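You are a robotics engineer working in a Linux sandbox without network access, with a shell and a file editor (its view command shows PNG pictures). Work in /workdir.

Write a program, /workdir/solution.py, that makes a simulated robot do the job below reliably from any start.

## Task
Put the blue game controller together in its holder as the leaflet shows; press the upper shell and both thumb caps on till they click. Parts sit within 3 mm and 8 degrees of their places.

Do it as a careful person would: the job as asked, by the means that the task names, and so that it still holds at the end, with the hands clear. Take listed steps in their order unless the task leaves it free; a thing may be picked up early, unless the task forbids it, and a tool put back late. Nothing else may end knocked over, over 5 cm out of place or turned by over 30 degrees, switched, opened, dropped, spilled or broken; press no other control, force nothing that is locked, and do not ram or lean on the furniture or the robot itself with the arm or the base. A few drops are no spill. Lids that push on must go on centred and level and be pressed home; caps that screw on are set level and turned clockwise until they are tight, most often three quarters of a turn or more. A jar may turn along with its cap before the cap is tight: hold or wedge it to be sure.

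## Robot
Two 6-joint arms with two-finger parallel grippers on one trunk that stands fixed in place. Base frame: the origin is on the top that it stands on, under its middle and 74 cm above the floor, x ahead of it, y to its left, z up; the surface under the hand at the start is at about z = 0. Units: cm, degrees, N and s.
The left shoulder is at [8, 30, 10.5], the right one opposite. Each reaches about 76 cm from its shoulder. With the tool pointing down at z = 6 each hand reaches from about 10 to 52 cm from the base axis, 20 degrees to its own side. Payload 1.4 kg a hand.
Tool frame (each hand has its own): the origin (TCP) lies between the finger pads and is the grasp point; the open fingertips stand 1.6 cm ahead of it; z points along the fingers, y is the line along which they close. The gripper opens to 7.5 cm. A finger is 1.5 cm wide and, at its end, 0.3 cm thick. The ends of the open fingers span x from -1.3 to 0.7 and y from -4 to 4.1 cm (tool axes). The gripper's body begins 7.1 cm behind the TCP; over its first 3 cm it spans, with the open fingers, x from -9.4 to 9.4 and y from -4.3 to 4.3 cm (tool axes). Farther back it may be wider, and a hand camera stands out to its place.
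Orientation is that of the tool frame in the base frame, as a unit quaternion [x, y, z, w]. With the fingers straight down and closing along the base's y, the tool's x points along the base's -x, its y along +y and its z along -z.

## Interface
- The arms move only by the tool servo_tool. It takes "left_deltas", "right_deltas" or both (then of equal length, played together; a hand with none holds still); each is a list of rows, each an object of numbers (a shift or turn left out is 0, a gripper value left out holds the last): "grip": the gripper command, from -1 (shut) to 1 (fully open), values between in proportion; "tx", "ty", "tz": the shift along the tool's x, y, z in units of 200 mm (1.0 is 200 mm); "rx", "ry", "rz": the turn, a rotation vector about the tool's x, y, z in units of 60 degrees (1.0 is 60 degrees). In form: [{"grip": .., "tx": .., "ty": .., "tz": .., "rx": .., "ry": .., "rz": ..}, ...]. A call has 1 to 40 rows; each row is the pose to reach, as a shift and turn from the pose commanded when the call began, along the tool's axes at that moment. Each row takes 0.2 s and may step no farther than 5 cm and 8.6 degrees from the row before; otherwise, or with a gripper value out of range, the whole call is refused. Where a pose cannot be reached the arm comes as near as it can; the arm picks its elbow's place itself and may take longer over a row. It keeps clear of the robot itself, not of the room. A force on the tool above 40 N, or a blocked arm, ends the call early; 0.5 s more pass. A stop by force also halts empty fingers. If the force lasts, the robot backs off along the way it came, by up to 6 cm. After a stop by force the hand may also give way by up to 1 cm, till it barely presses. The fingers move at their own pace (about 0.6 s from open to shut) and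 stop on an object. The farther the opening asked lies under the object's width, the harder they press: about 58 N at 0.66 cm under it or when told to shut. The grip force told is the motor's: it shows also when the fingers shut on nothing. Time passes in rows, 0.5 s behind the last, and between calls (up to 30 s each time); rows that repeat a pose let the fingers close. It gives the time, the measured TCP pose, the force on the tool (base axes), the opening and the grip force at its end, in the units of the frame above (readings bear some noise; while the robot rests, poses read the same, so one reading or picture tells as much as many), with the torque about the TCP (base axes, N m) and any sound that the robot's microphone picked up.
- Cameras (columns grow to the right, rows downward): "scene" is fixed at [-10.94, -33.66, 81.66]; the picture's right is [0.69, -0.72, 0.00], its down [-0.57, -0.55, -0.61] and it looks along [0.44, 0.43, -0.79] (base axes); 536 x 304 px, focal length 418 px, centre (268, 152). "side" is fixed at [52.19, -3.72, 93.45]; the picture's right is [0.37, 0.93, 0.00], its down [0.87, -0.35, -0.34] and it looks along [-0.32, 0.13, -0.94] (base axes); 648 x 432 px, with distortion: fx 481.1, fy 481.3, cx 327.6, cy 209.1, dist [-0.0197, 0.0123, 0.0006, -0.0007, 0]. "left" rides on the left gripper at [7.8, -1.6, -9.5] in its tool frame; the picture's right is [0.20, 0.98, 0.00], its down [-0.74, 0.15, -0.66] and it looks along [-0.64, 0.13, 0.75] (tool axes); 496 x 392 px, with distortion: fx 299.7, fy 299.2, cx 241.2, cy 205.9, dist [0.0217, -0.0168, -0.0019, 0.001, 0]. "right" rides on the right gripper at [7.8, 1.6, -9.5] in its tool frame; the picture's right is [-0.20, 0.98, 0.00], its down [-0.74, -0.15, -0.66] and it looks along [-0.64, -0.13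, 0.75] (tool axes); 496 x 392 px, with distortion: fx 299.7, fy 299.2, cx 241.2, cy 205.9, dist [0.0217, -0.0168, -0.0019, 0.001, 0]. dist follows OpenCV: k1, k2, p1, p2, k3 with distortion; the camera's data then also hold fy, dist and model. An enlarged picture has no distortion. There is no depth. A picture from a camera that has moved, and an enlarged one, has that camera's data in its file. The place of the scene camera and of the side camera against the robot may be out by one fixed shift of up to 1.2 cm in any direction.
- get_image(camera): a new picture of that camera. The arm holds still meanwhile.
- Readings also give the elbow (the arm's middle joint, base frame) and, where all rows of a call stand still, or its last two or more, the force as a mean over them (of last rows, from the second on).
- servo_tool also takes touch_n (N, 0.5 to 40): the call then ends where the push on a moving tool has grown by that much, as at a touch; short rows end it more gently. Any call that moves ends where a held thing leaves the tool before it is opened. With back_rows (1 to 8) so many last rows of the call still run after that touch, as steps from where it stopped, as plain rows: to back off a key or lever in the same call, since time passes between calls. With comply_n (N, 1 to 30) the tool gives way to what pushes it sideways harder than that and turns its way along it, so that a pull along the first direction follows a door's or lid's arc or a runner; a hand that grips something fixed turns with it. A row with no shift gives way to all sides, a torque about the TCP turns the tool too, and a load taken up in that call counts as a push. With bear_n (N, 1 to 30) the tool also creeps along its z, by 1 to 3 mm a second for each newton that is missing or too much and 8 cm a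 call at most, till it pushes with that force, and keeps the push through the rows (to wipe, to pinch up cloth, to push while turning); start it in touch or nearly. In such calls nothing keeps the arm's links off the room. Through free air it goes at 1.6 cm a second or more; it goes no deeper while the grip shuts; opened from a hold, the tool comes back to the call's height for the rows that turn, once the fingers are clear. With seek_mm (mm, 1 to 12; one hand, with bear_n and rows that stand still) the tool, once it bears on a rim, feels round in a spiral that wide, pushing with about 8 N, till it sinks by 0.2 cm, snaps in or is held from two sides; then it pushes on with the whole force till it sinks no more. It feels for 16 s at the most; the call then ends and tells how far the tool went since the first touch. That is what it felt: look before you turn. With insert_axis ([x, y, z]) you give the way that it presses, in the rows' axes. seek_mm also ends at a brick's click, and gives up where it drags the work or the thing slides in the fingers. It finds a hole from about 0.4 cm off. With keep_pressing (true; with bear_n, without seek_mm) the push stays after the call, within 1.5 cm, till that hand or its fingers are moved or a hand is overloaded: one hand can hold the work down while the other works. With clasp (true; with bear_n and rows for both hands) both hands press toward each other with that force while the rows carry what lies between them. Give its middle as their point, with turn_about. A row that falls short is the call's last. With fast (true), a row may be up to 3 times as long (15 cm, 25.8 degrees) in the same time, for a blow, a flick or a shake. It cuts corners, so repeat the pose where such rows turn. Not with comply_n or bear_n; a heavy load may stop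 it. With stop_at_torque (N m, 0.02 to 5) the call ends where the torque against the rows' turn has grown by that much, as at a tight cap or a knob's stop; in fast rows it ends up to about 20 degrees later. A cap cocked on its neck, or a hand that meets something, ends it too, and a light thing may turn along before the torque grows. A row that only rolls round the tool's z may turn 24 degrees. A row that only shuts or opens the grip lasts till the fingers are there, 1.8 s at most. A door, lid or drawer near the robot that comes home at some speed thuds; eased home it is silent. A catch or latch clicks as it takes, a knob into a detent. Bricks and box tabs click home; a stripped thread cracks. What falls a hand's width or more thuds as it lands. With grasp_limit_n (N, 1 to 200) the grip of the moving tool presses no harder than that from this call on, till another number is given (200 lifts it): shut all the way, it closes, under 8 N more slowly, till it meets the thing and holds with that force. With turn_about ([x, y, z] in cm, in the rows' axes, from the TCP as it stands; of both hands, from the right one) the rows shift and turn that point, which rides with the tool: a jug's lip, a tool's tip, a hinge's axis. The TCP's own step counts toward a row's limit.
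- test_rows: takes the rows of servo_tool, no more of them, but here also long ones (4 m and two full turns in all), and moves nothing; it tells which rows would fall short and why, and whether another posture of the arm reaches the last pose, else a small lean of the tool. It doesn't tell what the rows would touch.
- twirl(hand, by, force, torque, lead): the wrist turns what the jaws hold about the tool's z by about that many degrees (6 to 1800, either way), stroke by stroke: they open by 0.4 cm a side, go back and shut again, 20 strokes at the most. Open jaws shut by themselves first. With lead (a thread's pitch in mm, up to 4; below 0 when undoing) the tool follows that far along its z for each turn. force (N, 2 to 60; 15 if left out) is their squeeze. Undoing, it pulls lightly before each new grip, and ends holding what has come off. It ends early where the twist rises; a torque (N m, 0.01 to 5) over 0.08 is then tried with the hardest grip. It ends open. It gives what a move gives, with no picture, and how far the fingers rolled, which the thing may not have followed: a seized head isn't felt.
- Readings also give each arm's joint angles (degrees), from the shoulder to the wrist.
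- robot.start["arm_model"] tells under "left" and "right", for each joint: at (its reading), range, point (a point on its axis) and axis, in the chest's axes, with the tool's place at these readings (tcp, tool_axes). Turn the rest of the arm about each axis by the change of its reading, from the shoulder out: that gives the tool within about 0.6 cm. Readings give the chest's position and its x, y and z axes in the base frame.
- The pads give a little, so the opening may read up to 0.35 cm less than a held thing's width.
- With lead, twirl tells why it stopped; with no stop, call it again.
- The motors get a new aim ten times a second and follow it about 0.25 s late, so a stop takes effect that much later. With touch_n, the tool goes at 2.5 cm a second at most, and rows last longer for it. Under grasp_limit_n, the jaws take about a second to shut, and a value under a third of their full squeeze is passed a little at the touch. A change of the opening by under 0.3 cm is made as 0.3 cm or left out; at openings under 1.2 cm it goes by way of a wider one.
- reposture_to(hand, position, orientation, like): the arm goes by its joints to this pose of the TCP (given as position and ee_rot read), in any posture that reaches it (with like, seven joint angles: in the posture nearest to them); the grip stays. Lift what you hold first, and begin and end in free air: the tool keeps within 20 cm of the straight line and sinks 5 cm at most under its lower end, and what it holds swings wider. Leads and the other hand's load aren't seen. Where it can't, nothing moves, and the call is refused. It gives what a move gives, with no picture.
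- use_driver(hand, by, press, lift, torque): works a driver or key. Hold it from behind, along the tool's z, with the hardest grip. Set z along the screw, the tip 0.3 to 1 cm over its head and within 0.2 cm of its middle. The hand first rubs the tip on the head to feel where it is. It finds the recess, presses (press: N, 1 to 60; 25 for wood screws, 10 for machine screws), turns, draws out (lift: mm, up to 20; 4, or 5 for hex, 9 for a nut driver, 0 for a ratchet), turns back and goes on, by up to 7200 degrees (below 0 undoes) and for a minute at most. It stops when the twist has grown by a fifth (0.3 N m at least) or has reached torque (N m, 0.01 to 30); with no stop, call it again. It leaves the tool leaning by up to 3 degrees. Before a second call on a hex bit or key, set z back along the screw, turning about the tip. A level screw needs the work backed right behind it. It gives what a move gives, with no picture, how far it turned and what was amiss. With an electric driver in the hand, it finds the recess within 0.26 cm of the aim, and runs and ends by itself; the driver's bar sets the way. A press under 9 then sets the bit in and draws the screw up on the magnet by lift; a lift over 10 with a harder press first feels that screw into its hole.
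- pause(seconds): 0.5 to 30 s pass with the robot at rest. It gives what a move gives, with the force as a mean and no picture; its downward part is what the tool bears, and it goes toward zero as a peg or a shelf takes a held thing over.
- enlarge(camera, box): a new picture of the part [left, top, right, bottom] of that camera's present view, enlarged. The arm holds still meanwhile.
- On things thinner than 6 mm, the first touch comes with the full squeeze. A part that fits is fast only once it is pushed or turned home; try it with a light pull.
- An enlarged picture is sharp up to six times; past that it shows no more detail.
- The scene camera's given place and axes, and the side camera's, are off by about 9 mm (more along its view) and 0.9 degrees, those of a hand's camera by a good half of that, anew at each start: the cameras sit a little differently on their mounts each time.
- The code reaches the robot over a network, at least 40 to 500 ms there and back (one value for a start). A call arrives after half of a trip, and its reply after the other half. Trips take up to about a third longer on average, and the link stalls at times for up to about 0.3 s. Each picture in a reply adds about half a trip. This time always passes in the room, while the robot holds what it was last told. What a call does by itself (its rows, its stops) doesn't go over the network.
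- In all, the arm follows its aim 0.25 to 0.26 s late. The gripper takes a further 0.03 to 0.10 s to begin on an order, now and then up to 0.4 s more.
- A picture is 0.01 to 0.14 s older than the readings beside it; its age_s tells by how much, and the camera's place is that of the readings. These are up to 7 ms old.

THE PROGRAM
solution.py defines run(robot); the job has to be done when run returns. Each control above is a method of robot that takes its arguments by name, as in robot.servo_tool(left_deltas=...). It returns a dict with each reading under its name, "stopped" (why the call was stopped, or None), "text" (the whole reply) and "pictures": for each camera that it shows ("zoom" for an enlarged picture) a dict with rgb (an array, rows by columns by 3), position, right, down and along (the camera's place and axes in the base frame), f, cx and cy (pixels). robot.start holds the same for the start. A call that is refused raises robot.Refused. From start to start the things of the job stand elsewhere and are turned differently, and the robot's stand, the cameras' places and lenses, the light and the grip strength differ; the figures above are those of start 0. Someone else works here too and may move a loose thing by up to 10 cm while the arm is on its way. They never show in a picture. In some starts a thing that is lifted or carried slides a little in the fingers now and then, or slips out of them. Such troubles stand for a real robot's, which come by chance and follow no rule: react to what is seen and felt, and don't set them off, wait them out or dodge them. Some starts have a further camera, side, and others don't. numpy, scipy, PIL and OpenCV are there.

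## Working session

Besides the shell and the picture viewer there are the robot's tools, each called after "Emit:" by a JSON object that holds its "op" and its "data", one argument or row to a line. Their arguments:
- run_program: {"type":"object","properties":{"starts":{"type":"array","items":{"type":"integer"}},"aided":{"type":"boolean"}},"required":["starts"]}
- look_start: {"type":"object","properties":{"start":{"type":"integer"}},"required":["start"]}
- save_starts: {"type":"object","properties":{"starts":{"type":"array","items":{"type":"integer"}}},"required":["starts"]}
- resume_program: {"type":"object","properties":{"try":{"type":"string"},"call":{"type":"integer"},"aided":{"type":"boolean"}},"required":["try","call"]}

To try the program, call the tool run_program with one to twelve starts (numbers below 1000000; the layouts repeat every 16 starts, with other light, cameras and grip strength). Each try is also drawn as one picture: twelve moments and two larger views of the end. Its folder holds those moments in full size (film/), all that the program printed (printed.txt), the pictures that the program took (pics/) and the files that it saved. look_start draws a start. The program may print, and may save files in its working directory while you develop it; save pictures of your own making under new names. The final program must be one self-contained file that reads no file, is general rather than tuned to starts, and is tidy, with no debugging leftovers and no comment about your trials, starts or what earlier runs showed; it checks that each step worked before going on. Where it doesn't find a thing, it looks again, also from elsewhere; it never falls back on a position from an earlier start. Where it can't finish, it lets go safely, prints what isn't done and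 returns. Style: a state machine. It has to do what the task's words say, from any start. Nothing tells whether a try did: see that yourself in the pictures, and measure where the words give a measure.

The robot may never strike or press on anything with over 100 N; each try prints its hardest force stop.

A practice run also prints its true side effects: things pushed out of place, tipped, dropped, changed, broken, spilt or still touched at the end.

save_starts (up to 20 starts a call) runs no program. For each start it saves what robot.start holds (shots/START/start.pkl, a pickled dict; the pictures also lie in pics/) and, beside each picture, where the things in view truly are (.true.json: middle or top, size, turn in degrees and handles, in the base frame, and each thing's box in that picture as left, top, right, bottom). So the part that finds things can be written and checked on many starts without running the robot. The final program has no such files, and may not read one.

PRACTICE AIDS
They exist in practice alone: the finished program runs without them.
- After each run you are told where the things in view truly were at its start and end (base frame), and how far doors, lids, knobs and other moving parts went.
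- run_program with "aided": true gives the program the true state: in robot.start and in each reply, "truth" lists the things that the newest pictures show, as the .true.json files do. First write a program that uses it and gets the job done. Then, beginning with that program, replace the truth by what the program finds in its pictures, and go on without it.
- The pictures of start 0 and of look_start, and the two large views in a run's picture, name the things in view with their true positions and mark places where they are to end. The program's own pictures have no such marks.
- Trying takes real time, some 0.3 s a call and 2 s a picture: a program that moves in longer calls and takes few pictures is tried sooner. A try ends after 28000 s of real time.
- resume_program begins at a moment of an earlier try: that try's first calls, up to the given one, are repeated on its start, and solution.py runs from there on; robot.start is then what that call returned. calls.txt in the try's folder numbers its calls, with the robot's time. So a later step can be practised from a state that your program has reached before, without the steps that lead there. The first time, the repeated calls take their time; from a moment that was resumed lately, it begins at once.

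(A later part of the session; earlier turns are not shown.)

```bash
cd /workdir && ./lg 021 'measure ass' 160
```

```text
[404 32s] == approach cross key (robot 0s)
[407 36s] #1 locate cross key score 0.67 n 272 at [14.91 1.73 0.48] yaw -55.6 tilt 0.0 moved [-0.12 0.17 0.48 -0.03 -0.01 7.54] left
[408 36s] == grasp cross key (robot 3s)
[410 38s] #3 grasp cross key score 0.63 n 549 at [15.05 1.74 -0.03] yaw -145.3 tilt 0.2 moved [ 0.13 0.01 -0.03 -0.19 -0.01 0.27] 
[412 39s] #4 grasp cross key score 0.52 n 531 at [15.05 1.74 -0.07] yaw -145.3 tilt 0.1 moved [ 0. -0.03 -0.07 -0.09 0.1 0.05] 
[414 41s] #5 grasp cross key score 0.53 n 522 at [15.06 1.73 -0.01] yaw -145.3 tilt 0.1 moved [ 0. -0.01 -0.01 -0.02 0.08 -0.05] 
[420 44s] #6 fit_held cross key score 0.56 n 444 at [15.06 1.66 -0. ] yaw -145.5 tilt 0.2 moved [-0.06 0.12 -0.21 0.25 0.14 -0.16] 
[421 46s] == carry cross key (robot 12s)
[425 50s] #7 fit_held cross key score 0.51 n 364 at [37.64 17.21 6.16] yaw -90.1 tilt 0.6 moved [-0. -0. 0. -0.06 0.09 0.06] 
[425 51s] miss [ 0.04 0.08 4.13 -0.49 0.4 0.63] F [-3.1 2.1 -1.7] grip [-0.01 -0.16 -0.1 -0.32 0.11 0.15]
[425 51s] == insert cross key (robot 16s)
[429 55s] #9 fit_held cross key score 0.50 n 371 at [37.61 17.1 2.69] yaw -90.7 tilt 0.3 moved [-0. -0. 0.02 0.02 -0.29 0.06] 
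[429 56s] miss [-0.08 -0.07 0.34 0.16 -0.08 -0.03] F [ 0.8 -0.2 1.4] grip [-0.01 -0.16 -0.08 -0.04 0.13 0.21]
[432 59s] #11 fit_held cross key score 0.51 n 375 at [37.57 17.26 2.87] yaw -90.5 tilt 0.3 moved [ 0. 0. -0. 0.07 -0.01 -0.03] 
[432 59s] miss [-0.13 -0.04 0.51 0.27 0.21 -0.11] F [-1.2 0.2 -0.2] grip [-0.02 -0.16 -0.08 -0.03 0.2 0.19]
[435 62s] #13 fit_held cross key score 0.51 n 367 at [37.63 17.14 2.98] yaw -90.7 tilt 0.1 moved [-0.01 -0.01 0.01 -0.09 -0.03 -0.01] 
[435 63s] miss [-0.07 -0.07 0.64 0.14 0.1 -0.13] F [-0.3 0.2 -0.8] grip [-0.01 -0.17 -0.07 0.01 0.11 0.18]
[438 66s] #15 fit_held cross key score 0.54 n 364 at [37.69 17.12 2.96] yaw -90.7 tilt 0.1 moved [-0. -0. -0. -0.02 0.08 -0.04] 
[438 66s] miss [-0.01 -0.04 0.6 0.05 -0.09 -0.19] F [-0.6 -0.7 -0.8] grip [-0.01 -0.17 -0.07 -0.07 0.08 0.14]
[442 74s] #17 fit_held cross key score 0.56 n 330 at [37.86 17.16 2.29] yaw -90.7 tilt 0.8 moved [ 0.01 0. -0. 0.05 -0.13 0.05] 
[442 74s] miss [ 0.07 -0.03 0.02 -0.29 -0.95 -0.18] F [ 0.9 -1.1 4.8] grip [-0.01 -0.16 -0.08 0.06 0.14 0.19]
[442 74s] == release cross key (robot 36s)
[446 83s] == inspect cross key (robot 45s)
[449 85s] #19 inspect assembly score 0.68 n 1127 at [36.68 17.25 0.07] yaw -90.3 tilt 0.1 moved [ 0.02 0.05 0.07 -0.05 -0.06 0.28] 
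[449 85s] #20 inspect cross key score 0.56 n 373 at [37.72 17.17 2.43] yaw -90.9 tilt 0.2 moved [ 0.03 -0.02 0.08 0.18 0.12 -0.33] 
[449 85s] truth [37.8, 17.0, 3.2] -90.0 0 [2.4, 4.1]
[449 85s] == next_part cross key (robot 47s)
[449 85s] == plan upper shell (robot 47s)
[449 86s] move right upper shell cost 0.3 {'yaw': 0, 'width': 5.59, 'tip': 0.7, 'middle': (0, 1.83)} open 7.1899999999999995 tool yaw 89 tilt 0 from [38.55 -7.5
[449 86s] == approach upper shell (robot 47s)
[454 92s] #21 locate upper shell score 0.88 n 300 at [38.56 -7.96 0.36] yaw 89.5 tilt 0.7 moved [-0.13 -0.2 0.36 0.48 0.5 -7.15] right
[455 93s] == grasp upper shell (robot 52s)
[457 94s] #23 grasp upper shell score 0.81 n 397 at [38.7 -8.14 0.03] yaw 89.3 tilt 0.2 moved [ 0.08 -0.11 0.03 -0.13 -0.16 -0.24] 
[459 96s] #24 grasp upper shell score 0.80 n 449 at [38.66 -8.14 -0.05] yaw 89.2 tilt 0.3 moved [-0.02 -0.02 -0.05 -0.28 0.03 -0.1 ] 
[461 98s] #25 grasp upper shell score 0.78 n 448 at [38.54 -7.97 0.02] yaw 89.4 tilt 0.1 moved [-0.12 0.15 0.02 0.1 -0.03 0.19] 
[467 103s] #26 fit_held upper shell score 0.77 n 415 at [38.24 -7.88 0.02] yaw 89.2 tilt 0.1 moved [-0.19 0.15 0.19 0.24 0.09 -0.22] 
[468 106s] == set_aside upper shell (robot 65s)
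[471 114s] #27 fit_held upper shell score 0.69 n 414 at [ 18.9 -10.09 6.19] yaw -29.9 tilt 0.2 moved [ 0.01 0. -0.01 0.28 -0.13 0.27] 
[478 123s] == plan upper shell (robot 82s)
[478 124s] move right upper shell cost 1.0 {'yaw': 180, 'width': 5.59, 'tip': 0.7, 'middle': (0, 1.83)} open 7.1899999999999995 tool yaw 150 tilt 0 from [18.95 
[478 124s] == approach upper shell (robot 82s)
[481 129s] #28 locate upper shell score 0.85 n 286 at [ 19.42 -10.47 -0.06] yaw -29.9 tilt 1.3 moved [ 0.08 0.03 -0.06 1.35 -0.1 0.08] right
[482 130s] == grasp upper shell (robot 88s)
[484 131s] #30 grasp upper shell score 0.81 n 347 at [ 19.44 -10.66 -0.06] yaw -30.2 tilt 0.4 moved [ 0.04 0.01 -0.06 0.34 -0.13 -0.24] 
[486 133s] #31 grasp upper shell score 0.82 n 347 at [ 19.35 -10.58 0.05] yaw -30.0 tilt 0.2 moved [-0.07 0.12 0.05 -0.06 -0.15 0.12] 
[488 134s] #32 grasp upper shell score 0.78 n 367 at [ 19.34 -10.6 -0.06] yaw -30.1 tilt 0.2 moved [-0. -0.02 -0.06 -0.22 -0.02 -0.04] 
[494 139s] #33 fit_held upper shell score 0.76 n 343 at [ 19.23 -10.83 0.05] yaw -30.2 tilt 0.1 moved [-0.11 -0.19 0.06 -0.04 -0.06 -0.14] 
[495 141s] == set_aside upper shell (robot 99s)
[498 150s] #34 fit_held upper shell score 0.70 n 343 at [18.98 10.12 6.25] yaw -179.9 tilt 0.3 moved [-0.02 0. 0.02 -0.11 0.13 0.11] 
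[504 159s] == plan upper shell (robot 117s)
[504 161s] move right upper shell cost 2.3 {'yaw': 261, 'width': 3.85, 'tip': 0.7, 'middle': (-5.9, -2.2)} open 5.45 tool yaw 81 tilt 15 from [18.91 10.09 0. ] 
[504 161s] == approach upper shell (robot 117s)
[507 165s] #35 locate upper shell score 0.78 n 251 at [18.92 9.27 0.21] yaw 179.8 tilt 0.2 moved [-0.31 -0.2 0.21 -0.18 0.11 7.25] right
[508 167s] == grasp upper shell (robot 122s)
[510 168s] #37 grasp upper shell score 0.74 n 379 at [19.06 9.26 0.08] yaw 179.4 tilt 0.6 moved [ 0.12 -0.04 0.08 -0.58 0.12 -0.36] 
[512 170s] #38 grasp upper shell score 0.72 n 345 at [19.03 9.31 -0.05] yaw 179.7 tilt 0.4 moved [-0.04 -0.01 -0.05 0.36 0.03 0.28] 
[514 172s] #39 grasp upper shell score 0.65 n 457 at [18.96 9.34 0.1 ] yaw 179.5 tilt 0.3 moved [-0.08 0.06 0.1 -0.26 0.18 -0.13] 
[520 178s] #40 fit_held upper shell score 0.66 n 445 at [18.7 9.39 0.01] yaw 179.8 tilt 0.2 moved [-0.27 -0.03 -0.09 -0.18 0.27 0.15] 
[521 180s] == set_aside upper shell (robot 135s)
[524 185s] #41 fit_held upper shell score 0.64 n 444 at [19.49 10.96 5.93] yaw -149.7 tilt 0.4 moved [-0. 0.01 -0.01 0.12 0.03 -0.11] 
[530 194s] == plan upper shell (robot 149s)
[530 196s] move right upper shell cost 2.9 {'yaw': 261, 'width': 3.85, 'tip': 0.7, 'middle': (-5.9, -2.2)} open 5.45 tool yaw 111 tilt 15 from [18.9 12.59 0. ] 
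[530 196s] == approach upper shell (robot 149s)
[533 199s] #42 locate upper shell score 0.77 n 325 at [19.02 12.56 0.02] yaw -149.9 tilt 0.5 moved [-0.09 -0.05 0.02 0.5 -0.2 0.11] right
[534 201s] == grasp upper shell (robot 153s)
[536 202s] #44 grasp upper shell score 0.75 n 338 at [18.89 12.57 0.07] yaw -149.8 tilt 0.2 moved [-0.1 0.07 0.07 0.17 -0.07 0.04] 
[538 204s] #45 grasp upper shell score 0.70 n 400 at [18.85 12.58 0.02] yaw -149.8 tilt 0.4 moved [-0.03 0.03 0.02 -0.31 0.19 0.01] 
[540 206s] #46 grasp upper shell score 0.66 n 422 at [18.91 12.54 -0.04] yaw -149.9 tilt 0.2 moved [ 0.04 -0.06 -0.04 -0.2 0.1 -0.07] 
[543 209s] #47 fit_held upper shell score 0.65 n 439 at [18.7 12.48 0.06] yaw -149.6 tilt 0.1 moved [-0.22 -0.12 0.08 -0.06 0.03 0.32] 
[544 212s] == set_aside upper shell (robot 164s)
[547 218s] #48 fit_held upper shell score 0.60 n 441 at [17.54 19.44 6.24] yaw 119.7 tilt 0.5 moved [-0. -0.01 0.01 -0.06 0.31 0. ] 
[553 226s] == plan upper shell (robot 178s)
[553 228s] move right upper shell cost 2.6 {'yaw': 0, 'width': 5.59, 'tip': 0.7, 'middle': (0, 1.83)} open 7.1899999999999995 tool yaw 120 tilt 27 from [18.93 2
[553 228s] == approach upper shell (robot 178s)
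[556 233s] #49 locate upper shell score 0.79 n 327 at [19.42 19.66 0.04] yaw 120.1 tilt 0.4 moved [0.17 0.02 0.04 0.38 0.03 0.08] right
[557 234s] == grasp upper shell (robot 184s)
[559 236s] #51 grasp upper shell score 0.76 n 451 at [19.63 19.61 0. ] yaw 119.9 tilt 0.2 moved [ 0.21 -0.01 0. 0.05 -0.18 -0.23] 
[561 237s] #52 grasp upper shell score 0.74 n 435 at [19.26 19.71 -0.02] yaw 120.0 tilt 0.1 moved [-0.35 0.11 -0.02 -0.04 0.07 0.17] 
[563 239s] #53 grasp upper shell score 0.70 n 389 at [19.34 19.72 0.02] yaw 120.1 tilt 0.3 moved [ 0.07 0.01 0.02 0.3 -0.07 0.03] 
[569 243s] #54 fit_held upper shell score 0.70 n 387 at [19.24 19.54 0.11] yaw 119.4 tilt 0.1 moved [-0.17 -0.1 0.37 0.28 -0.05 -0.74] 
[570 245s] == set_aside upper shell (robot 194s)
[573 248s] #55 fit_held upper shell score 0.68 n 383 at [20.65 17.31 6. ] yaw 120.1 tilt 0.2 moved [-0. 0.01 -0. 0. 0. 0.02] 
[580 256s] == plan upper shell (robot 205s)
[580 258s] move right upper shell cost 2.6 {'yaw': 0, 'width': 5.59, 'tip': 0.7, 'middle': (0, 1.83)} open 7.1899999999999995 tool yaw 120 tilt 27 from [19.1 20
[580 258s] == approach upper shell (robot 205s)
[583 261s] #56 locate upper shell score 0.80 n 345 at [19.14 20.08 0.01] yaw 120.1 tilt 0.3 moved [ 0.03 -0.11 0.01 -0.31 0.12 7.57] right
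[584 262s] == grasp upper shell (robot 208s)
[586 263s] #58 grasp upper shell score 0.76 n 424 at [19.11 20.16 0.01] yaw 120.1 tilt 0.2 moved [-0.04 0.04 0.01 0.12 -0.1 0.07] 
[588 265s] #59 grasp upper shell score 0.73 n 434 at [19.07 20.18 -0.01] yaw 120.1 tilt 0.1 moved [-0.02 0.04 -0.01 0.01 -0.07 -0.03] 
[590 266s] #60 grasp upper shell score 0.70 n 402 at [19. 20.27 0.18] yaw 120.1 tilt 0.3 moved [-0.06 0.09 0.18 0.35 0.02 0.03] 
[596 271s] #61 fit_held upper shell score 0.70 n 389 at [18.76 20.03 -0.13] yaw 119.5 tilt 0.3 moved [-0.12 -0.17 -0.12 0.16 -0.18 -0.78] 
[597 273s] == set_aside upper shell (robot 219s)
[600 275s] #62 fit_held upper shell score 0.69 n 387 at [20.68 17.36 6.2 ] yaw 120.1 tilt 0.2 moved [-0. -0.01 -0. -0.09 0.07 0.11] 
[606 282s] == plan upper shell (robot 227s)
[606 283s] move right upper shell cost 2.6 {'yaw': 0, 'width': 5.59, 'tip': 0.7, 'middle': (0, 1.83)} open 7.1899999999999995 tool yaw 120 tilt 27 from [19. 20.
[606 283s] == approach upper shell (robot 227s)
[609 287s] #63 locate upper shell score 0.79 n 342 at [19.17 20.16 -0.13] yaw 120.0 tilt 0.4 moved [-0.03 -0.08 -0.13 -0.37 0.06 7.54] right
[610 288s] == grasp upper shell (robot 231s)
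[612 289s] #65 grasp upper shell score 0.76 n 422 at [19.02 20.2 -0.12] yaw 120.1 tilt 0.1 moved [-0.16 -0.01 -0.12 -0.09 -0.02 0.03] 
[614 290s] #66 grasp upper shell score 0.72 n 425 at [19. 20.27 0.06] yaw 120.1 tilt 0.2 moved [-0.02 0.05 0.06 0.15 -0.08 -0.02] 
[616 292s] #67 grasp upper shell score 0.70 n 423 at [18.97 20.31 0.02] yaw 120.0 tilt 0.2 moved [-0.03 0.05 0.02 0.21 0.05 -0.05] 
[622 296s] #68 fit_held upper shell score 0.69 n 384 at [18.91 20.18 0.07] yaw 119.5 tilt 0.0 moved [-0.14 -0.15 0.25 0.19 -0.15 -0.58] 
[623 298s] == set_aside upper shell (robot 240s)
[626 301s] #69 fit_held upper shell score 0.68 n 384 at [20.68 17.29 6.24] yaw 120.2 tilt 0.3 moved [-0. -0.01 0. -0.17 0.14 0.14] 
[633 309s] == plan upper shell (robot 251s)
[633 310s] move right upper shell cost 2.6 {'yaw': 0, 'width': 5.59, 'tip': 0.7, 'middle': (0, 1.83)} open 7.1899999999999995 tool yaw 120 tilt 27 from [19.1 20
[633 310s] == approach upper shell (robot 251s)
[636 313s] #70 locate upper shell score 0.79 n 339 at [19.2 19.89 -0.08] yaw 119.8 tilt 0.4 moved [ 0.33 0.53 -0.08 -0.36 0.08 -7.71] right
[637 315s] == grasp upper shell (robot 254s)
[639 316s] #72 grasp upper shell score 0.77 n 448 at [19.17 19.96 -0.03] yaw 119.8 tilt 0.0 moved [-0.05 0.02 -0.03 -0.01 -0.04 0.01] 
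[641 317s] #73 grasp upper shell score 0.73 n 438 at [19.05 20.02 0.08] yaw 119.9 tilt 0.2 moved [-0.11 0.06 0.08 0.18 -0.02 0.12] 
[643 319s] #74 grasp upper shell score 0.70 n 412 at [19.01 20.02 0. ] yaw 119.8 tilt 0.2 moved [-0.04 0.02 0. 0.16 -0.07 -0.15] 
[649 323s] #75 fit_held upper shell score 0.69 n 387 at [18.87 19.9 0.08] yaw 119.2 tilt 0.1 moved [-0.18 -0.07 0.23 0.15 -0.07 -0.46] 
[650 325s] == set_aside upper shell (robot 265s)
[653 328s] #76 fit_held upper shell score 0.69 n 382 at [20.83 17.42 6.51] yaw 119.9 tilt 0.5 moved [-0.01 0. -0.01 -0.04 0.03 0.12] 
[660 337s] == plan upper shell (robot 276s)
[660 339s] move right upper shell cost 2.6 {'yaw': 0, 'width': 5.59, 'tip': 0.7, 'middle': (0, 1.83)} open 7.1899999999999995 tool yaw 120 tilt 27 from [19.19 2
[660 339s] == approach upper shell (robot 276s)
[663 342s] #77 locate upper shell score 0.80 n 343 at [19.21 20.03 0.01] yaw 119.9 tilt 0.3 moved [-0.05 0.11 0.01 -0.26 0.12 -0.12] right
[664 343s] == grasp upper shell (robot 280s)
[666 345s] #79 grasp upper shell score 0.76 n 433 at [19.23 20.06 -0. ] yaw 119.9 tilt 0.0 moved [ 0. -0.01 -0. -0.02 -0.03 0.06] 
[668 346s] #80 grasp upper shell score 0.72 n 429 at [19.24 20.1 0.02] yaw 119.8 tilt 0.1 moved [ 0.01 0.04 0.02 0.13 0.01 -0.14] 
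[670 348s] #81 grasp upper shell score 0.70 n 405 at [19.16 20.12 -0.01] yaw 119.9 tilt 0.2 moved [-0.08 0.03 -0.01 0.17 -0.04 0.13] 
[676 353s] #82 fit_held upper shell score 0.69 n 388 at [18.95 19.81 0.07] yaw 119.6 tilt 0.1 moved [-0.17 -0.1 0.08 0.09 0.03 -0.95] 
[677 355s] == set_aside upper shell (robot 291s)
[680 358s] #83 fit_held upper shell score 0.69 n 386 at [20.91 17.41 6.27] yaw 120.1 tilt 0.4 moved [-0.01 -0. -0.01 -0.07 0.08 0.14] 
[687 366s] == plan upper shell (robot 302s)
[687 368s] move right upper shell cost 2.6 {'yaw': 0, 'width': 5.59, 'tip': 0.7, 'middle': (0, 1.83)} open 7.1899999999999995 tool yaw 120 tilt 27 from [19.06 2
[687 368s] == approach upper shell (robot 302s)
[690 372s] #84 locate upper shell score 0.79 n 338 at [19.06 20.02 -0. ] yaw 120.1 tilt 0.2 moved [-0.19 -0.14 -0. -0.2 0.13 7.64] right
[691 373s] == grasp upper shell (robot 306s)
[693 375s] #86 grasp upper shell score 0.75 n 406 at [19.1 20.02 -0.07] yaw 120.0 tilt 0.1 moved [ 0.03 -0.03 -0.07 -0.05 -0.08 -0.12] 
[695 377s] #87 grasp upper shell score 0.72 n 425 at [19.03 20.12 0.03] yaw 120.0 tilt 0.1 moved [-0.07 0.09 0.03 0.06 0.01 0.02] 
[697 378s] #88 grasp upper shell score 0.70 n 408 at [19.12 20.1 0.06] yaw 119.9 tilt 0.3 moved [ 0.09 -0.01 0.06 0.27 -0.07 -0.18] 
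[703 383s] #89 fit_held upper shell score 0.70 n 390 at [18.91 20.08 0.02] yaw 119.6 tilt 0.0 moved [-0.19 -0.07 0.05 -0.06 -0.01 -0.48] 
[704 385s] == set_aside upper shell (robot 317s)
[707 388s] #90 fit_held upper shell score 0.69 n 391 at [20.72 17.34 6.21] yaw 120.0 tilt 0.0 moved [-0.01 -0.01 -0.01 -0.1 0.09 0.15] 
[714 397s] == plan upper shell (robot 329s)
[714 399s] move right upper shell cost 2.6 {'yaw': 0, 'width': 5.59, 'tip': 0.7, 'middle': (0, 1.83)} open 7.1899999999999995 tool yaw 120 tilt 27 from [19.02 2
[714 399s] == approach upper shell (robot 329s)
[717 403s] #91 locate upper shell score 0.79 n 345 at [19.21 19.93 -0.1 ] yaw 120.1 tilt 0.4 moved [ 0.24 0.45 -0.1 -0.39 0.17 -7.45] right
[718 404s] == grasp upper shell (robot 333s)
[720 405s] #93 grasp upper shell score 0.77 n 440 at [19.28 20.04 0.14] yaw 120.0 tilt 0.2 moved [ 0.05 0.06 0.14 0.19 -0.06 -0.01] 
[722 407s] #94 grasp upper shell score 0.72 n 429 at [18.94 20.08 -0.1 ] yaw 120.2 tilt 0.1 moved [-0.33 0.06 -0.1 0. -0.06 0.19] 
[724 408s] #95 grasp upper shell score 0.70 n 401 at [18.96 20.12 0.01] yaw 120.2 tilt 0.1 moved [ 0.02 0.04 0.01 0.03 -0.05 -0.08] 
[730 413s] #96 fit_held upper shell score 0.70 n 394 at [18.82 19.95 0.06] yaw 119.6 tilt 0.2 moved [-0.16 -0.12 0.06 0.41 -0.09 -0.49] 
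[731 415s] == set_aside upper shell (robot 343s)
[734 418s] #97 fit_held upper shell score 0.69 n 389 at [20.89 17.29 6.46] yaw 120.2 tilt 0.2 moved [-0. -0. -0.01 -0.08 0.04 0.08] 
[741 427s] == plan upper shell (robot 355s)
[741 429s] move right upper shell cost 2.6 {'yaw': 0, 'width': 5.59, 'tip': 0.7, 'middle': (0, 1.83)} open 7.1899999999999995 tool yaw 120 tilt 27 from [19.17 2
[741 429s] == approach upper shell (robot 355s)
[744 433s] #98 locate upper shell score 0.79 n 342 at [19.18 19.92 -0.03] yaw 119.8 tilt 0.3 moved [-0.06 0.16 -0.03 -0.23 0.16 -0.19] right
[745 434s] == grasp upper shell (robot 359s)
[747 435s] #100 grasp upper shell score 0.76 n 411 at [19.15 19.95 -0.04] yaw 119.9 tilt 0.0 moved [-0.05 0. -0.04 -0.03 -0.02 0.1 ] 
[749 437s] #101 grasp upper shell score 0.72 n 428 at [19.2 19.99 0.09] yaw 119.7 tilt 0.2 moved [ 0.05 0.03 0.09 0.15 -0.07 -0.18] 
[751 439s] #102 grasp upper shell score 0.70 n 416 at [19.1 20.05 -0.03] yaw 119.8 tilt 0.2 moved [-0.1 0.08 -0.03 0.2 -0.1 0.12] 
[757 443s] #103 fit_held upper shell score 0.70 n 385 at [18.98 19.88 0.1 ] yaw 119.4 tilt 0.1 moved [-0.12 -0.19 -0.07 0.03 -0.11 -0.25] 
[758 445s] == set_aside upper shell (robot 369s)
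[761 448s] #104 fit_held upper shell score 0.69 n 384 at [20.7 17.42 6.44] yaw 120.3 tilt 0.3 moved [-0.01 -0.01 -0. -0.12 0.05 0.12] 
[768 456s] == plan upper shell (robot 380s)
[768 458s] move right upper shell cost 2.6 {'yaw': 0, 'width': 5.59, 'tip': 0.7, 'middle': (0, 1.83)} open 7.1899999999999995 tool yaw 120 tilt 27 from [19.05 2
[768 458s] == approach upper shell (robot 380s)
[771 462s] #105 locate upper shell score 0.79 n 338 at [19.25 19.96 -0.01] yaw 119.6 tilt 0.2 moved [-0.06 0.04 -0.01 -0.18 0.17 -0.38] right
[772 463s] == grasp upper shell (robot 384s)
[774 464s] #107 grasp upper shell score 0.76 n 442 at [19.29 19.95 -0.05] yaw 119.5 tilt 0.1 moved [ 0.01 -0.04 -0.05 -0.14 -0.03 -0.09] 
[776 465s] #108 grasp upper shell score 0.72 n 428 at [19. 20.09 0.01] yaw 119.9 tilt 0.1 moved [-0.29 0.12 0.01 0.11 -0.02 0.33] 
[778 467s] #109 grasp upper shell score 0.71 n 396 at [19.01 20.13 0.08] yaw 119.7 tilt 0.3 moved [ 0.01 0.05 0.08 0.25 -0.1 -0.13] 
[784 471s] #110 fit_held upper shell score 0.70 n 383 at [18.84 19.98 0.05] yaw 119.3 tilt 0.1 moved [-0.1 -0.21 -0.06 -0.12 -0.13 -0.24] 
[785 473s] == set_aside upper shell (robot 394s)
[788 476s] #111 fit_held upper shell score 0.69 n 387 at [20.6 17.33 6.36] yaw 120.3 tilt 0.1 moved [-0.01 -0. -0. -0.04 0.09 0.15] 
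[794 482s] == plan upper shell (robot 402s)
[794 484s] move right upper shell cost 2.6 {'yaw': 0, 'width': 5.59, 'tip': 0.7, 'middle': (0, 1.83)} open 7.1899999999999995 tool yaw 120 tilt 27 from [19.25 2
[794 484s] == approach upper shell (robot 402s)
[797 487s] #112 locate upper shell score 0.79 n 342 at [19.39 20.07 -0.08] yaw 119.8 tilt 0.4 moved [-0.12 0.09 -0.08 -0.39 0.16 -0.22] right
[798 488s] == grasp upper shell (robot 405s)
[800 489s] #114 grasp upper shell score 0.77 n 433 at [19.21 20.25 0.15] yaw 120.1 tilt 0.3 moved [-0.2 0.13 0.15 0.29 -0.13 0.27] 
[802 491s] #115 grasp upper shell score 0.72 n 429 at [19.07 20.22 -0.1 ] yaw 120.1 tilt 0.1 moved [-0.12 0.01 -0.1 -0.06 0.07 0.08] 
[804 493s] #116 grasp upper shell score 0.70 n 412 at [19.09 20.28 0.17] yaw 120.0 tilt 0.2 moved [ 0.01 0.06 0.17 0.15 -0.08 -0.18] 
[810 497s] #117 fit_held upper shell score 0.68 n 391 at [18.85 20.17 -0.02] yaw 119.4 tilt 0.2 moved [-0.24 0.05 0.22 0.29 -0.22 -0.31] 
[811 499s] == set_aside upper shell (robot 415s)
[814 501s] #118 fit_held upper shell score 0.69 n 387 at [20.75 17.28 6.14] yaw 120.3 tilt 0.4 moved [-0. 0.01 0. 0.02 0.04 0.13] 
[821 508s] == plan upper shell (robot 424s)
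[821 511s] PRINT upper shell: no way to fetch it
[821 511s] move right upper shell cost 2.6 {'yaw': 0, 'width': 5.59, 'tip': 0.7, 'middle': (0, 1.83)} open 7.1899999999999995 tool yaw 120 tilt 27 from [19.11 2
[821 511s] == give_up upper shell (robot 424s)
[821 511s] PRINT not done: upper shell, left thumb cap, right thumb cap
[821 511s] END
```

```bash
cd /workdir && wc -l src/*.py && ls runs dev
```

```text
   74 src/a_head.py
   98 src/b_mesh.py
  114 src/c_models.py
  239 src/d_fit.py
  229 src/e_arm.py
  125 src/f_room.py
   83 src/g_parts.py
  229 src/h_bench.py
  102 src/i_plan.py
  320 src/j_job.py
 1613 total
dev:
base0.py
bench.py
d_fit_old.py
errs.pkl
exp1.py
exp2.py
exp3.py
holder_poses.pkl
layouts.py
lib.py
load.py
models.py
obs.pkl
obs_battery.pkl
obs_board.pkl
obs_cap.pkl
obs_cross.pkl
obs_keys.pkl
obs_red.pkl
obs_upper.pkl
obs_yellow.pkl
ov.py
par.json
r.py
rect.py
rect2.py
t1.py
t2.py
t3.py
t4.py
t5.py
t6.py
t7.py
t8.py
tail.py
view.py

runs:
002_start0
003_start0
004_start0
005_start15
006_start13
006_start14
006_start6
007_start15
007_start6
008_start0
009_start0
010_start0
011_start12
012_start14
013_start14
014_start14
015_start14
016_start14
017_start14
018_start14
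019_start14
020_start14
020_start3
020_start7
021_start14
```

```bash
cd /workdir && cat src/a_head.py src/b_mesh.py src/c_models.py
```

```text
"""Assemble the blue game controller in its holder.

Every part is known as a small coloured mesh.  The hand cameras fit these meshes to the
edges in their pictures, which tells where a part lies, how it sits in the fingers and
where its seat is.  A state machine fetches, seats and checks one part after the other.
Units: cm, degrees, N.  Poses are 4x4 matrices.
"""
import itertools

import cv2
import numpy as np
from scipy import ndimage
from scipy.spatial import ConvexHull
from scipy.spatial.distance import cdist
from scipy.spatial.transform import Rotation


# ---------------------------------------------------------------- poses

def pose(position=(0, 0, 0), rotation=None):
    T = np.eye(4)
    T[:3, 3] = position
    if rotation is not None:
        T[:3, :3] = rotation
    return T


def turn(vector):
    """Rotation matrix of a rotation vector given in degrees."""
    return cv2.Rodrigues(np.radians(np.asarray(vector, float)))[0]


def turn_vector(rotation):
    return Rotation.from_matrix(rotation[:3, :3]).as_rotvec(degrees=True)


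def flat(x=0.0, y=0.0, z=0.0, yaw=0.0):
    return pose((x, y, z), turn((0, 0, yaw)))


def inv(T):
    return pose(-T[:3, :3].T @ T[:3, 3], T[:3, :3].T)


def apply(T, points):
    return np.asarray(points, float) @ T[:3, :3].T + T[:3, 3]


def yaw_of(T):
    return np.degrees(np.arctan2(T[1, 0] - T[0, 1], T[0, 0] + T[1, 1]))


def tilt_of(T):
    return np.degrees(np.arccos(np.clip(T[2, 2], -1, 1)))


def wrap(angle, period=360.0):
    return (angle + period / 2) % period - period / 2


def norm(vector):
    return float(np.linalg.norm(vector))


def nudged(T, step):
    """T shifted by step[:3] and turned about its own origin by step[3:]."""
    return pose(T[:3, 3] + step[:3], turn(step[3:]) @ T[:3, :3])


def step_between(A, B):
    """The step that nudges A onto B."""
    return np.r_[B[:3, 3] - A[:3, 3], turn_vector(B[:3, :3] @ A[:3, :3].T)]


# ---------------------------------------------------------------- meshes

def circle(radius, x=0.0, y=0.0, corners=20):
    a = np.arange(corners) * 2 * np.pi / corners
    radius *= 1 + (np.pi / corners) ** 2 / 3
    return np.c_[x + radius * np.cos(a), y + radius * np.sin(a)]


def oblong(length, width, x=0.0, y=0.0, radius=0.0):
    """Counter-clockwise outline of a rectangle, with rounded corners if a radius is given."""
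    points = []
    for k, (sx, sy) in enumerate(((1, 1), (-1, 1), (-1, -1), (1, -1))):
        for a in np.radians(90 * k + np.linspace(0, 90, 4 if radius else 1)):
            points.append((x + sx * (length / 2 - radius) + radius * np.cos(a),
                           y + sy * (width / 2 - radius) + radius * np.sin(a)))
    return np.array(points)


def cross(length, width, x=0.0, y=0.0):
    a, b = length / 2, width / 2
    quarter = np.array([a - 1j * b, a + 1j * b, b + 1j * b])
    points = np.concatenate([quarter * 1j ** k for k in range(4)])
    return np.c_[x + points.real, y + points.imag]


def inset(outline, by):
    side = np.roll(outline, -1, 0) - outline
    ahead = np.c_[-side[:, 1], side[:, 0]] / np.linalg.norm(side, axis=1)[:, None]
    behind = np.roll(ahead, 1, 0)
    return outline + by * (ahead + behind) / (1 + (ahead * behind).sum(1))[:, None]


def triangulate(outline):
    """Ear clipping of a counter-clockwise polygon."""
    def area(a, b, c):
        return (b[0] - a[0]) * (c[..., 1] - a[1]) - (b[1] - a[1]) * (c[..., 0] - a[0])

    left, triangles = list(range(len(outline))), []
    while len(left) > 2:
        for k in range(len(left)):
            ear = [left[k - 2], left[k - 1], left[k]]
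            a, b, c = outline[ear]
            rest = outline[[i for i in left if i not in ear]]
            inside = (area(a, b, rest) > 0) & (area(b, c, rest) > 0) & (area(c, a, rest) > 0)
            if area(a, b, c) > 0 and not inside.any():
                break
        triangles.append(ear)
        left.remove(ear[1])
    return triangles


class Mesh:
    """Coloured triangles, and the lines between them that may show as edges."""

    def __init__(self):
        self.points = np.zeros((0, 3))
        self.faces = np.zeros((0, 3), int)
        self.colours = np.zeros((0, 3))
        self.lines = np.zeros((0, 2), int)

    def loft(self, colour, *rings):
        """Skin rings of (outline, height[, colour from here on]) and close the last one."""
        n = len(rings[0][0])
        here = np.arange(n)
        after = (here + 1) % n
        for k, (outline, height, *paint) in enumerate(rings):
            colour = paint[0] if paint else colour
            first = len(self.points)
            self.points = np.vstack([self.points, np.c_[outline, np.broadcast_to(height, n)]])
            lines = [np.c_[here, after]]
            if k < len(rings) - 1:
                faces = np.vstack([np.c_[here, after, after + n], np.c_[here, after + n, here + n]])
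                lines.append(np.c_[here, here + n])
            else:
                faces = np.array(triangulate(outline))
            self.faces = np.vstack([self.faces, faces + first])
            self.lines = np.vstack([self.lines, np.vstack(lines) + first])
            self.colours = np.vstack([self.colours, np.tile(colour, (len(faces), 1))])
        return self

    def prism(self, colour, outline, foot, top):
        return self.loft(colour, (outline, foot), (outline, top))

    def patch(self, colour, outline, height):
        return self.loft(colour, (outline, height + 0.002))


def joined(placed):
    """One mesh out of several (mesh, pose) pairs."""
    whole = Mesh()
    for mesh, T in placed:
        whole.faces = np.vstack([whole.faces, mesh.faces + len(whole.points)])
        whole.lines = np.vstack([whole.lines, mesh.lines + len(whole.points)])
        whole.colours = np.vstack([whole.colours, mesh.colours])
        whole.points = np.vstack([whole.points, apply(T, mesh.points)])
    return whole


# ---------------------------------------------------------------- the things of the job
# The holder's frame lies on the table under the lower shell: x runs along the controller
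# to the robot's right, y away from the robot.  A part's frame lies in its underside.

TABLE, BLACK, GREY, WHITE = (85, 125, 100), (42, 42, 44), (165, 165, 165), (205, 205, 200)
BLUE, DEEP_BLUE, ORANGE = (55, 100, 170), (42, 78, 135), (225, 120, 40)

HALF_OUTLINE = np.array([(3.77, -0.97), (4.07, -2.81), (4.33, -3.53), (4.85, -4.10), (5.56, -4.42), (6.33, -4.44),
                         (7.05, -4.16), (7.59, -3.65), (7.91, -2.97), (7.94, -2.23), (7.46, 0.83), (7.50, 2.36),
                         (7.32, 3.27), (6.85, 3.97), (6.14, 4.45), (5.30, 4.62)])
OUTLINE = np.vstack([HALF_OUTLINE, HALF_OUTLINE[::-1] * (-1, 1)])
FLOOR, RIM, POST_TOP = 0.9, 1.81, 2.1


def plate_mesh():
    mesh = Mesh().prism((200, 200, 195), oblong(18.92, 12.33, radius=0.77), 0, 0.6)
    pins = [(0, 5.07), (0, -1.42)]
    for side in (1, -1):
        pins += [(side * 4.49, 5.07), (side * 8.05, -0.06), (side * 6.24, -4.89)]
        for y in (5.4, -5.38):
            mesh.patch((150, 150, 150), circle(0.4, side * 8.7, y, 12), 0.6)
    for x, y in pins:
        mesh.loft((200, 200, 195), (circle(0.4, x, y, 10), 0.6), (circle(0.32, x, y, 10), 1.42))
    return mesh


def lower_shell_mesh():
    inner = inset(OUTLINE, 0.23)
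    mesh = Mesh().loft(BLUE, (inset(OUTLINE, 0.045), 0.6), (OUTLINE, RIM), (inner, RIM), (inner, FLOOR, DEEP_BLUE))
    for side in (1, -1):
        ring, well = circle(1.24, side * 5.92, -2.36), circle(1.033, side * 5.92, -2.36)
        mesh.loft(BLUE, (ring, FLOOR), (ring, 1.515), (well, 1.515), (well, FLOOR + 0.01, DEEP_BLUE))
        mesh.prism(BLUE, oblong(4.37, 0.22, 0, 1.8 + side * 1.67), FLOOR, 1.25)
        mesh.prism(BLUE, oblong(0.22, 2.3, side * 2.6, 1.8), FLOOR, 1.25)
        for y in (0.33, 3.43):
            mesh.prism(BLUE, circle(0.35, side * 3.5, y, 12), FLOOR, POST_TOP)
        mesh.prism(BLUE, circle(0.187, side * 3.5, 3.43, 10), POST_TOP, 2.7)
    return mesh


def motor_mesh(band, weight):
    body = circle(0.99, corners=28)
    mesh = Mesh().loft((60, 70, 70), (body, 0), (body, 0.23, band), (body, 1.47, (115, 150, 135)),
                       (body, 1.73, (170, 170, 175)))
    return mesh.prism((150, 110, 25), circle(weight, corners=28), 1.885, 2.3)


def battery_mesh():
    mesh = Mesh().prism(WHITE, oblong(4.8, 3.02, radius=0.185), 0, 1.0)
    for y in (1.0, -1.0):
        mesh.patch(ORANGE, oblong(4.2, 0.5, 0, y), 1.0)
    return mesh.patch(ORANGE, circle(0.33, corners=12), 1.0)


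def board_mesh():
    mesh = Mesh().prism((30, 85, 45), oblong(12.4, 4.4, radius=0.57), 0, 0.16)
    for outer, inner in ((oblong(2.395, 2.395, 0, -0.8, 0.29), oblong(1.477, 1.477, 0, -0.8, 0.01)),
                         (oblong(5.49, 1.39, 0, 1.448, 0.2), oblong(5.075, 0.98, 0, 1.448, 0.01))):
        mesh.loft(GREY, (outer, 0.16), (outer, 0.58), (inner, 0.58), (inner, 0.255, (125, 125, 125)))
    for x in (5.0, -5.0):
        box, stick = oblong(1.58, 1.58, x), circle(0.21, x, 0, 10)
        mesh.loft((80, 100, 85), (box, 0.16), (box, 1.067, GREY))
        mesh.prism(BLACK, circle(0.44, x, 0, 12), 1.067, 1.29)
        mesh.loft(WHITE, (stick, 1.29), (stick, 1.95), (circle(0.12, x, 0, 10), 2.09))
    return mesh


def key_row_mesh():
    strip = oblong(5.0, 0.9)
    mesh = Mesh().loft((75, 75, 78), (strip, 0), (strip, 0.52, (50, 50, 52)))
    for x in 1.157 * np.arange(-1.5, 2):
        key, crown = oblong(0.92, 0.835, x, 0, 0.145), oblong(0.6, 0.52, x, 0, 0.08)
        mesh.loft((255, 140, 40), (key, 0.52), (key, 1.48), (crown, 1.7, (220, 120, 38)))
    return mesh


def cross_key_mesh():
    side, disc, arms = (185, 182, 150), circle(1.25, corners=24), cross(2.21, 0.806)
    mesh = Mesh().prism(side, oblong(1.4, 1.4), 0, 0.3).loft(side, (disc, 0.3), (disc, 0.51, (160, 157, 130)))
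    return mesh.loft(side, (arms, 0.51), (arms, 1.51, (175, 172, 142)), (inset(arms, 0.126), 1.7, (190, 187, 155)))


def upper_shell_mesh():
    top, dark = 1.83, (25, 35, 35)
    mesh = Mesh().prism((65, 110, 185), OUTLINE, 0, top)
    for hole in (circle(0.77, 5.0, 1.86), circle(0.77, -5.0, 1.86), cross(2.37, 0.97, 0, 1.07),
                 oblong(4.52, 0.93, 0, 3.295)):
        mesh.patch(dark, hole, top)
    return mesh


def cap_mesh():
    stem, head, crown = (circle(radius, corners=24) for radius in (0.58, 1.0, 0.88))
    return Mesh().loft(BLACK, (stem, 0), (stem, 1.02), (head, 1.02), (head, 1.575, (48, 48, 50)),
                       (crown, 1.7, (58, 58, 60)))


def finger_mesh(opening):
    """Both fingers in the tool frame: wedges whose straight edge faces the hand camera."""
    mesh = Mesh()
    for side in (1, -1):
        rings = []
        for z, back, thickness in ((-7.5, -6.4, 2.38), (-4.78, -6.4, 2.38), (-2.67, -4.36, 1.47),
                                   (-0.86, -2.86, 0.71), (1.6, -0.44, 0.26)):
            front, inner = 0.7 - 0.014 * (1.6 - z), 0.054 * (1.6 - z) - 0.05
            middle = side * (opening + thickness + inner) / 2
            rings.append((oblong(front - back, thickness - inner, (front + back) / 2, middle), z))
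        mesh.loft(BLACK, *rings)
    return mesh


PLATE, LOWER_SHELL = plate_mesh(), lower_shell_mesh()
```

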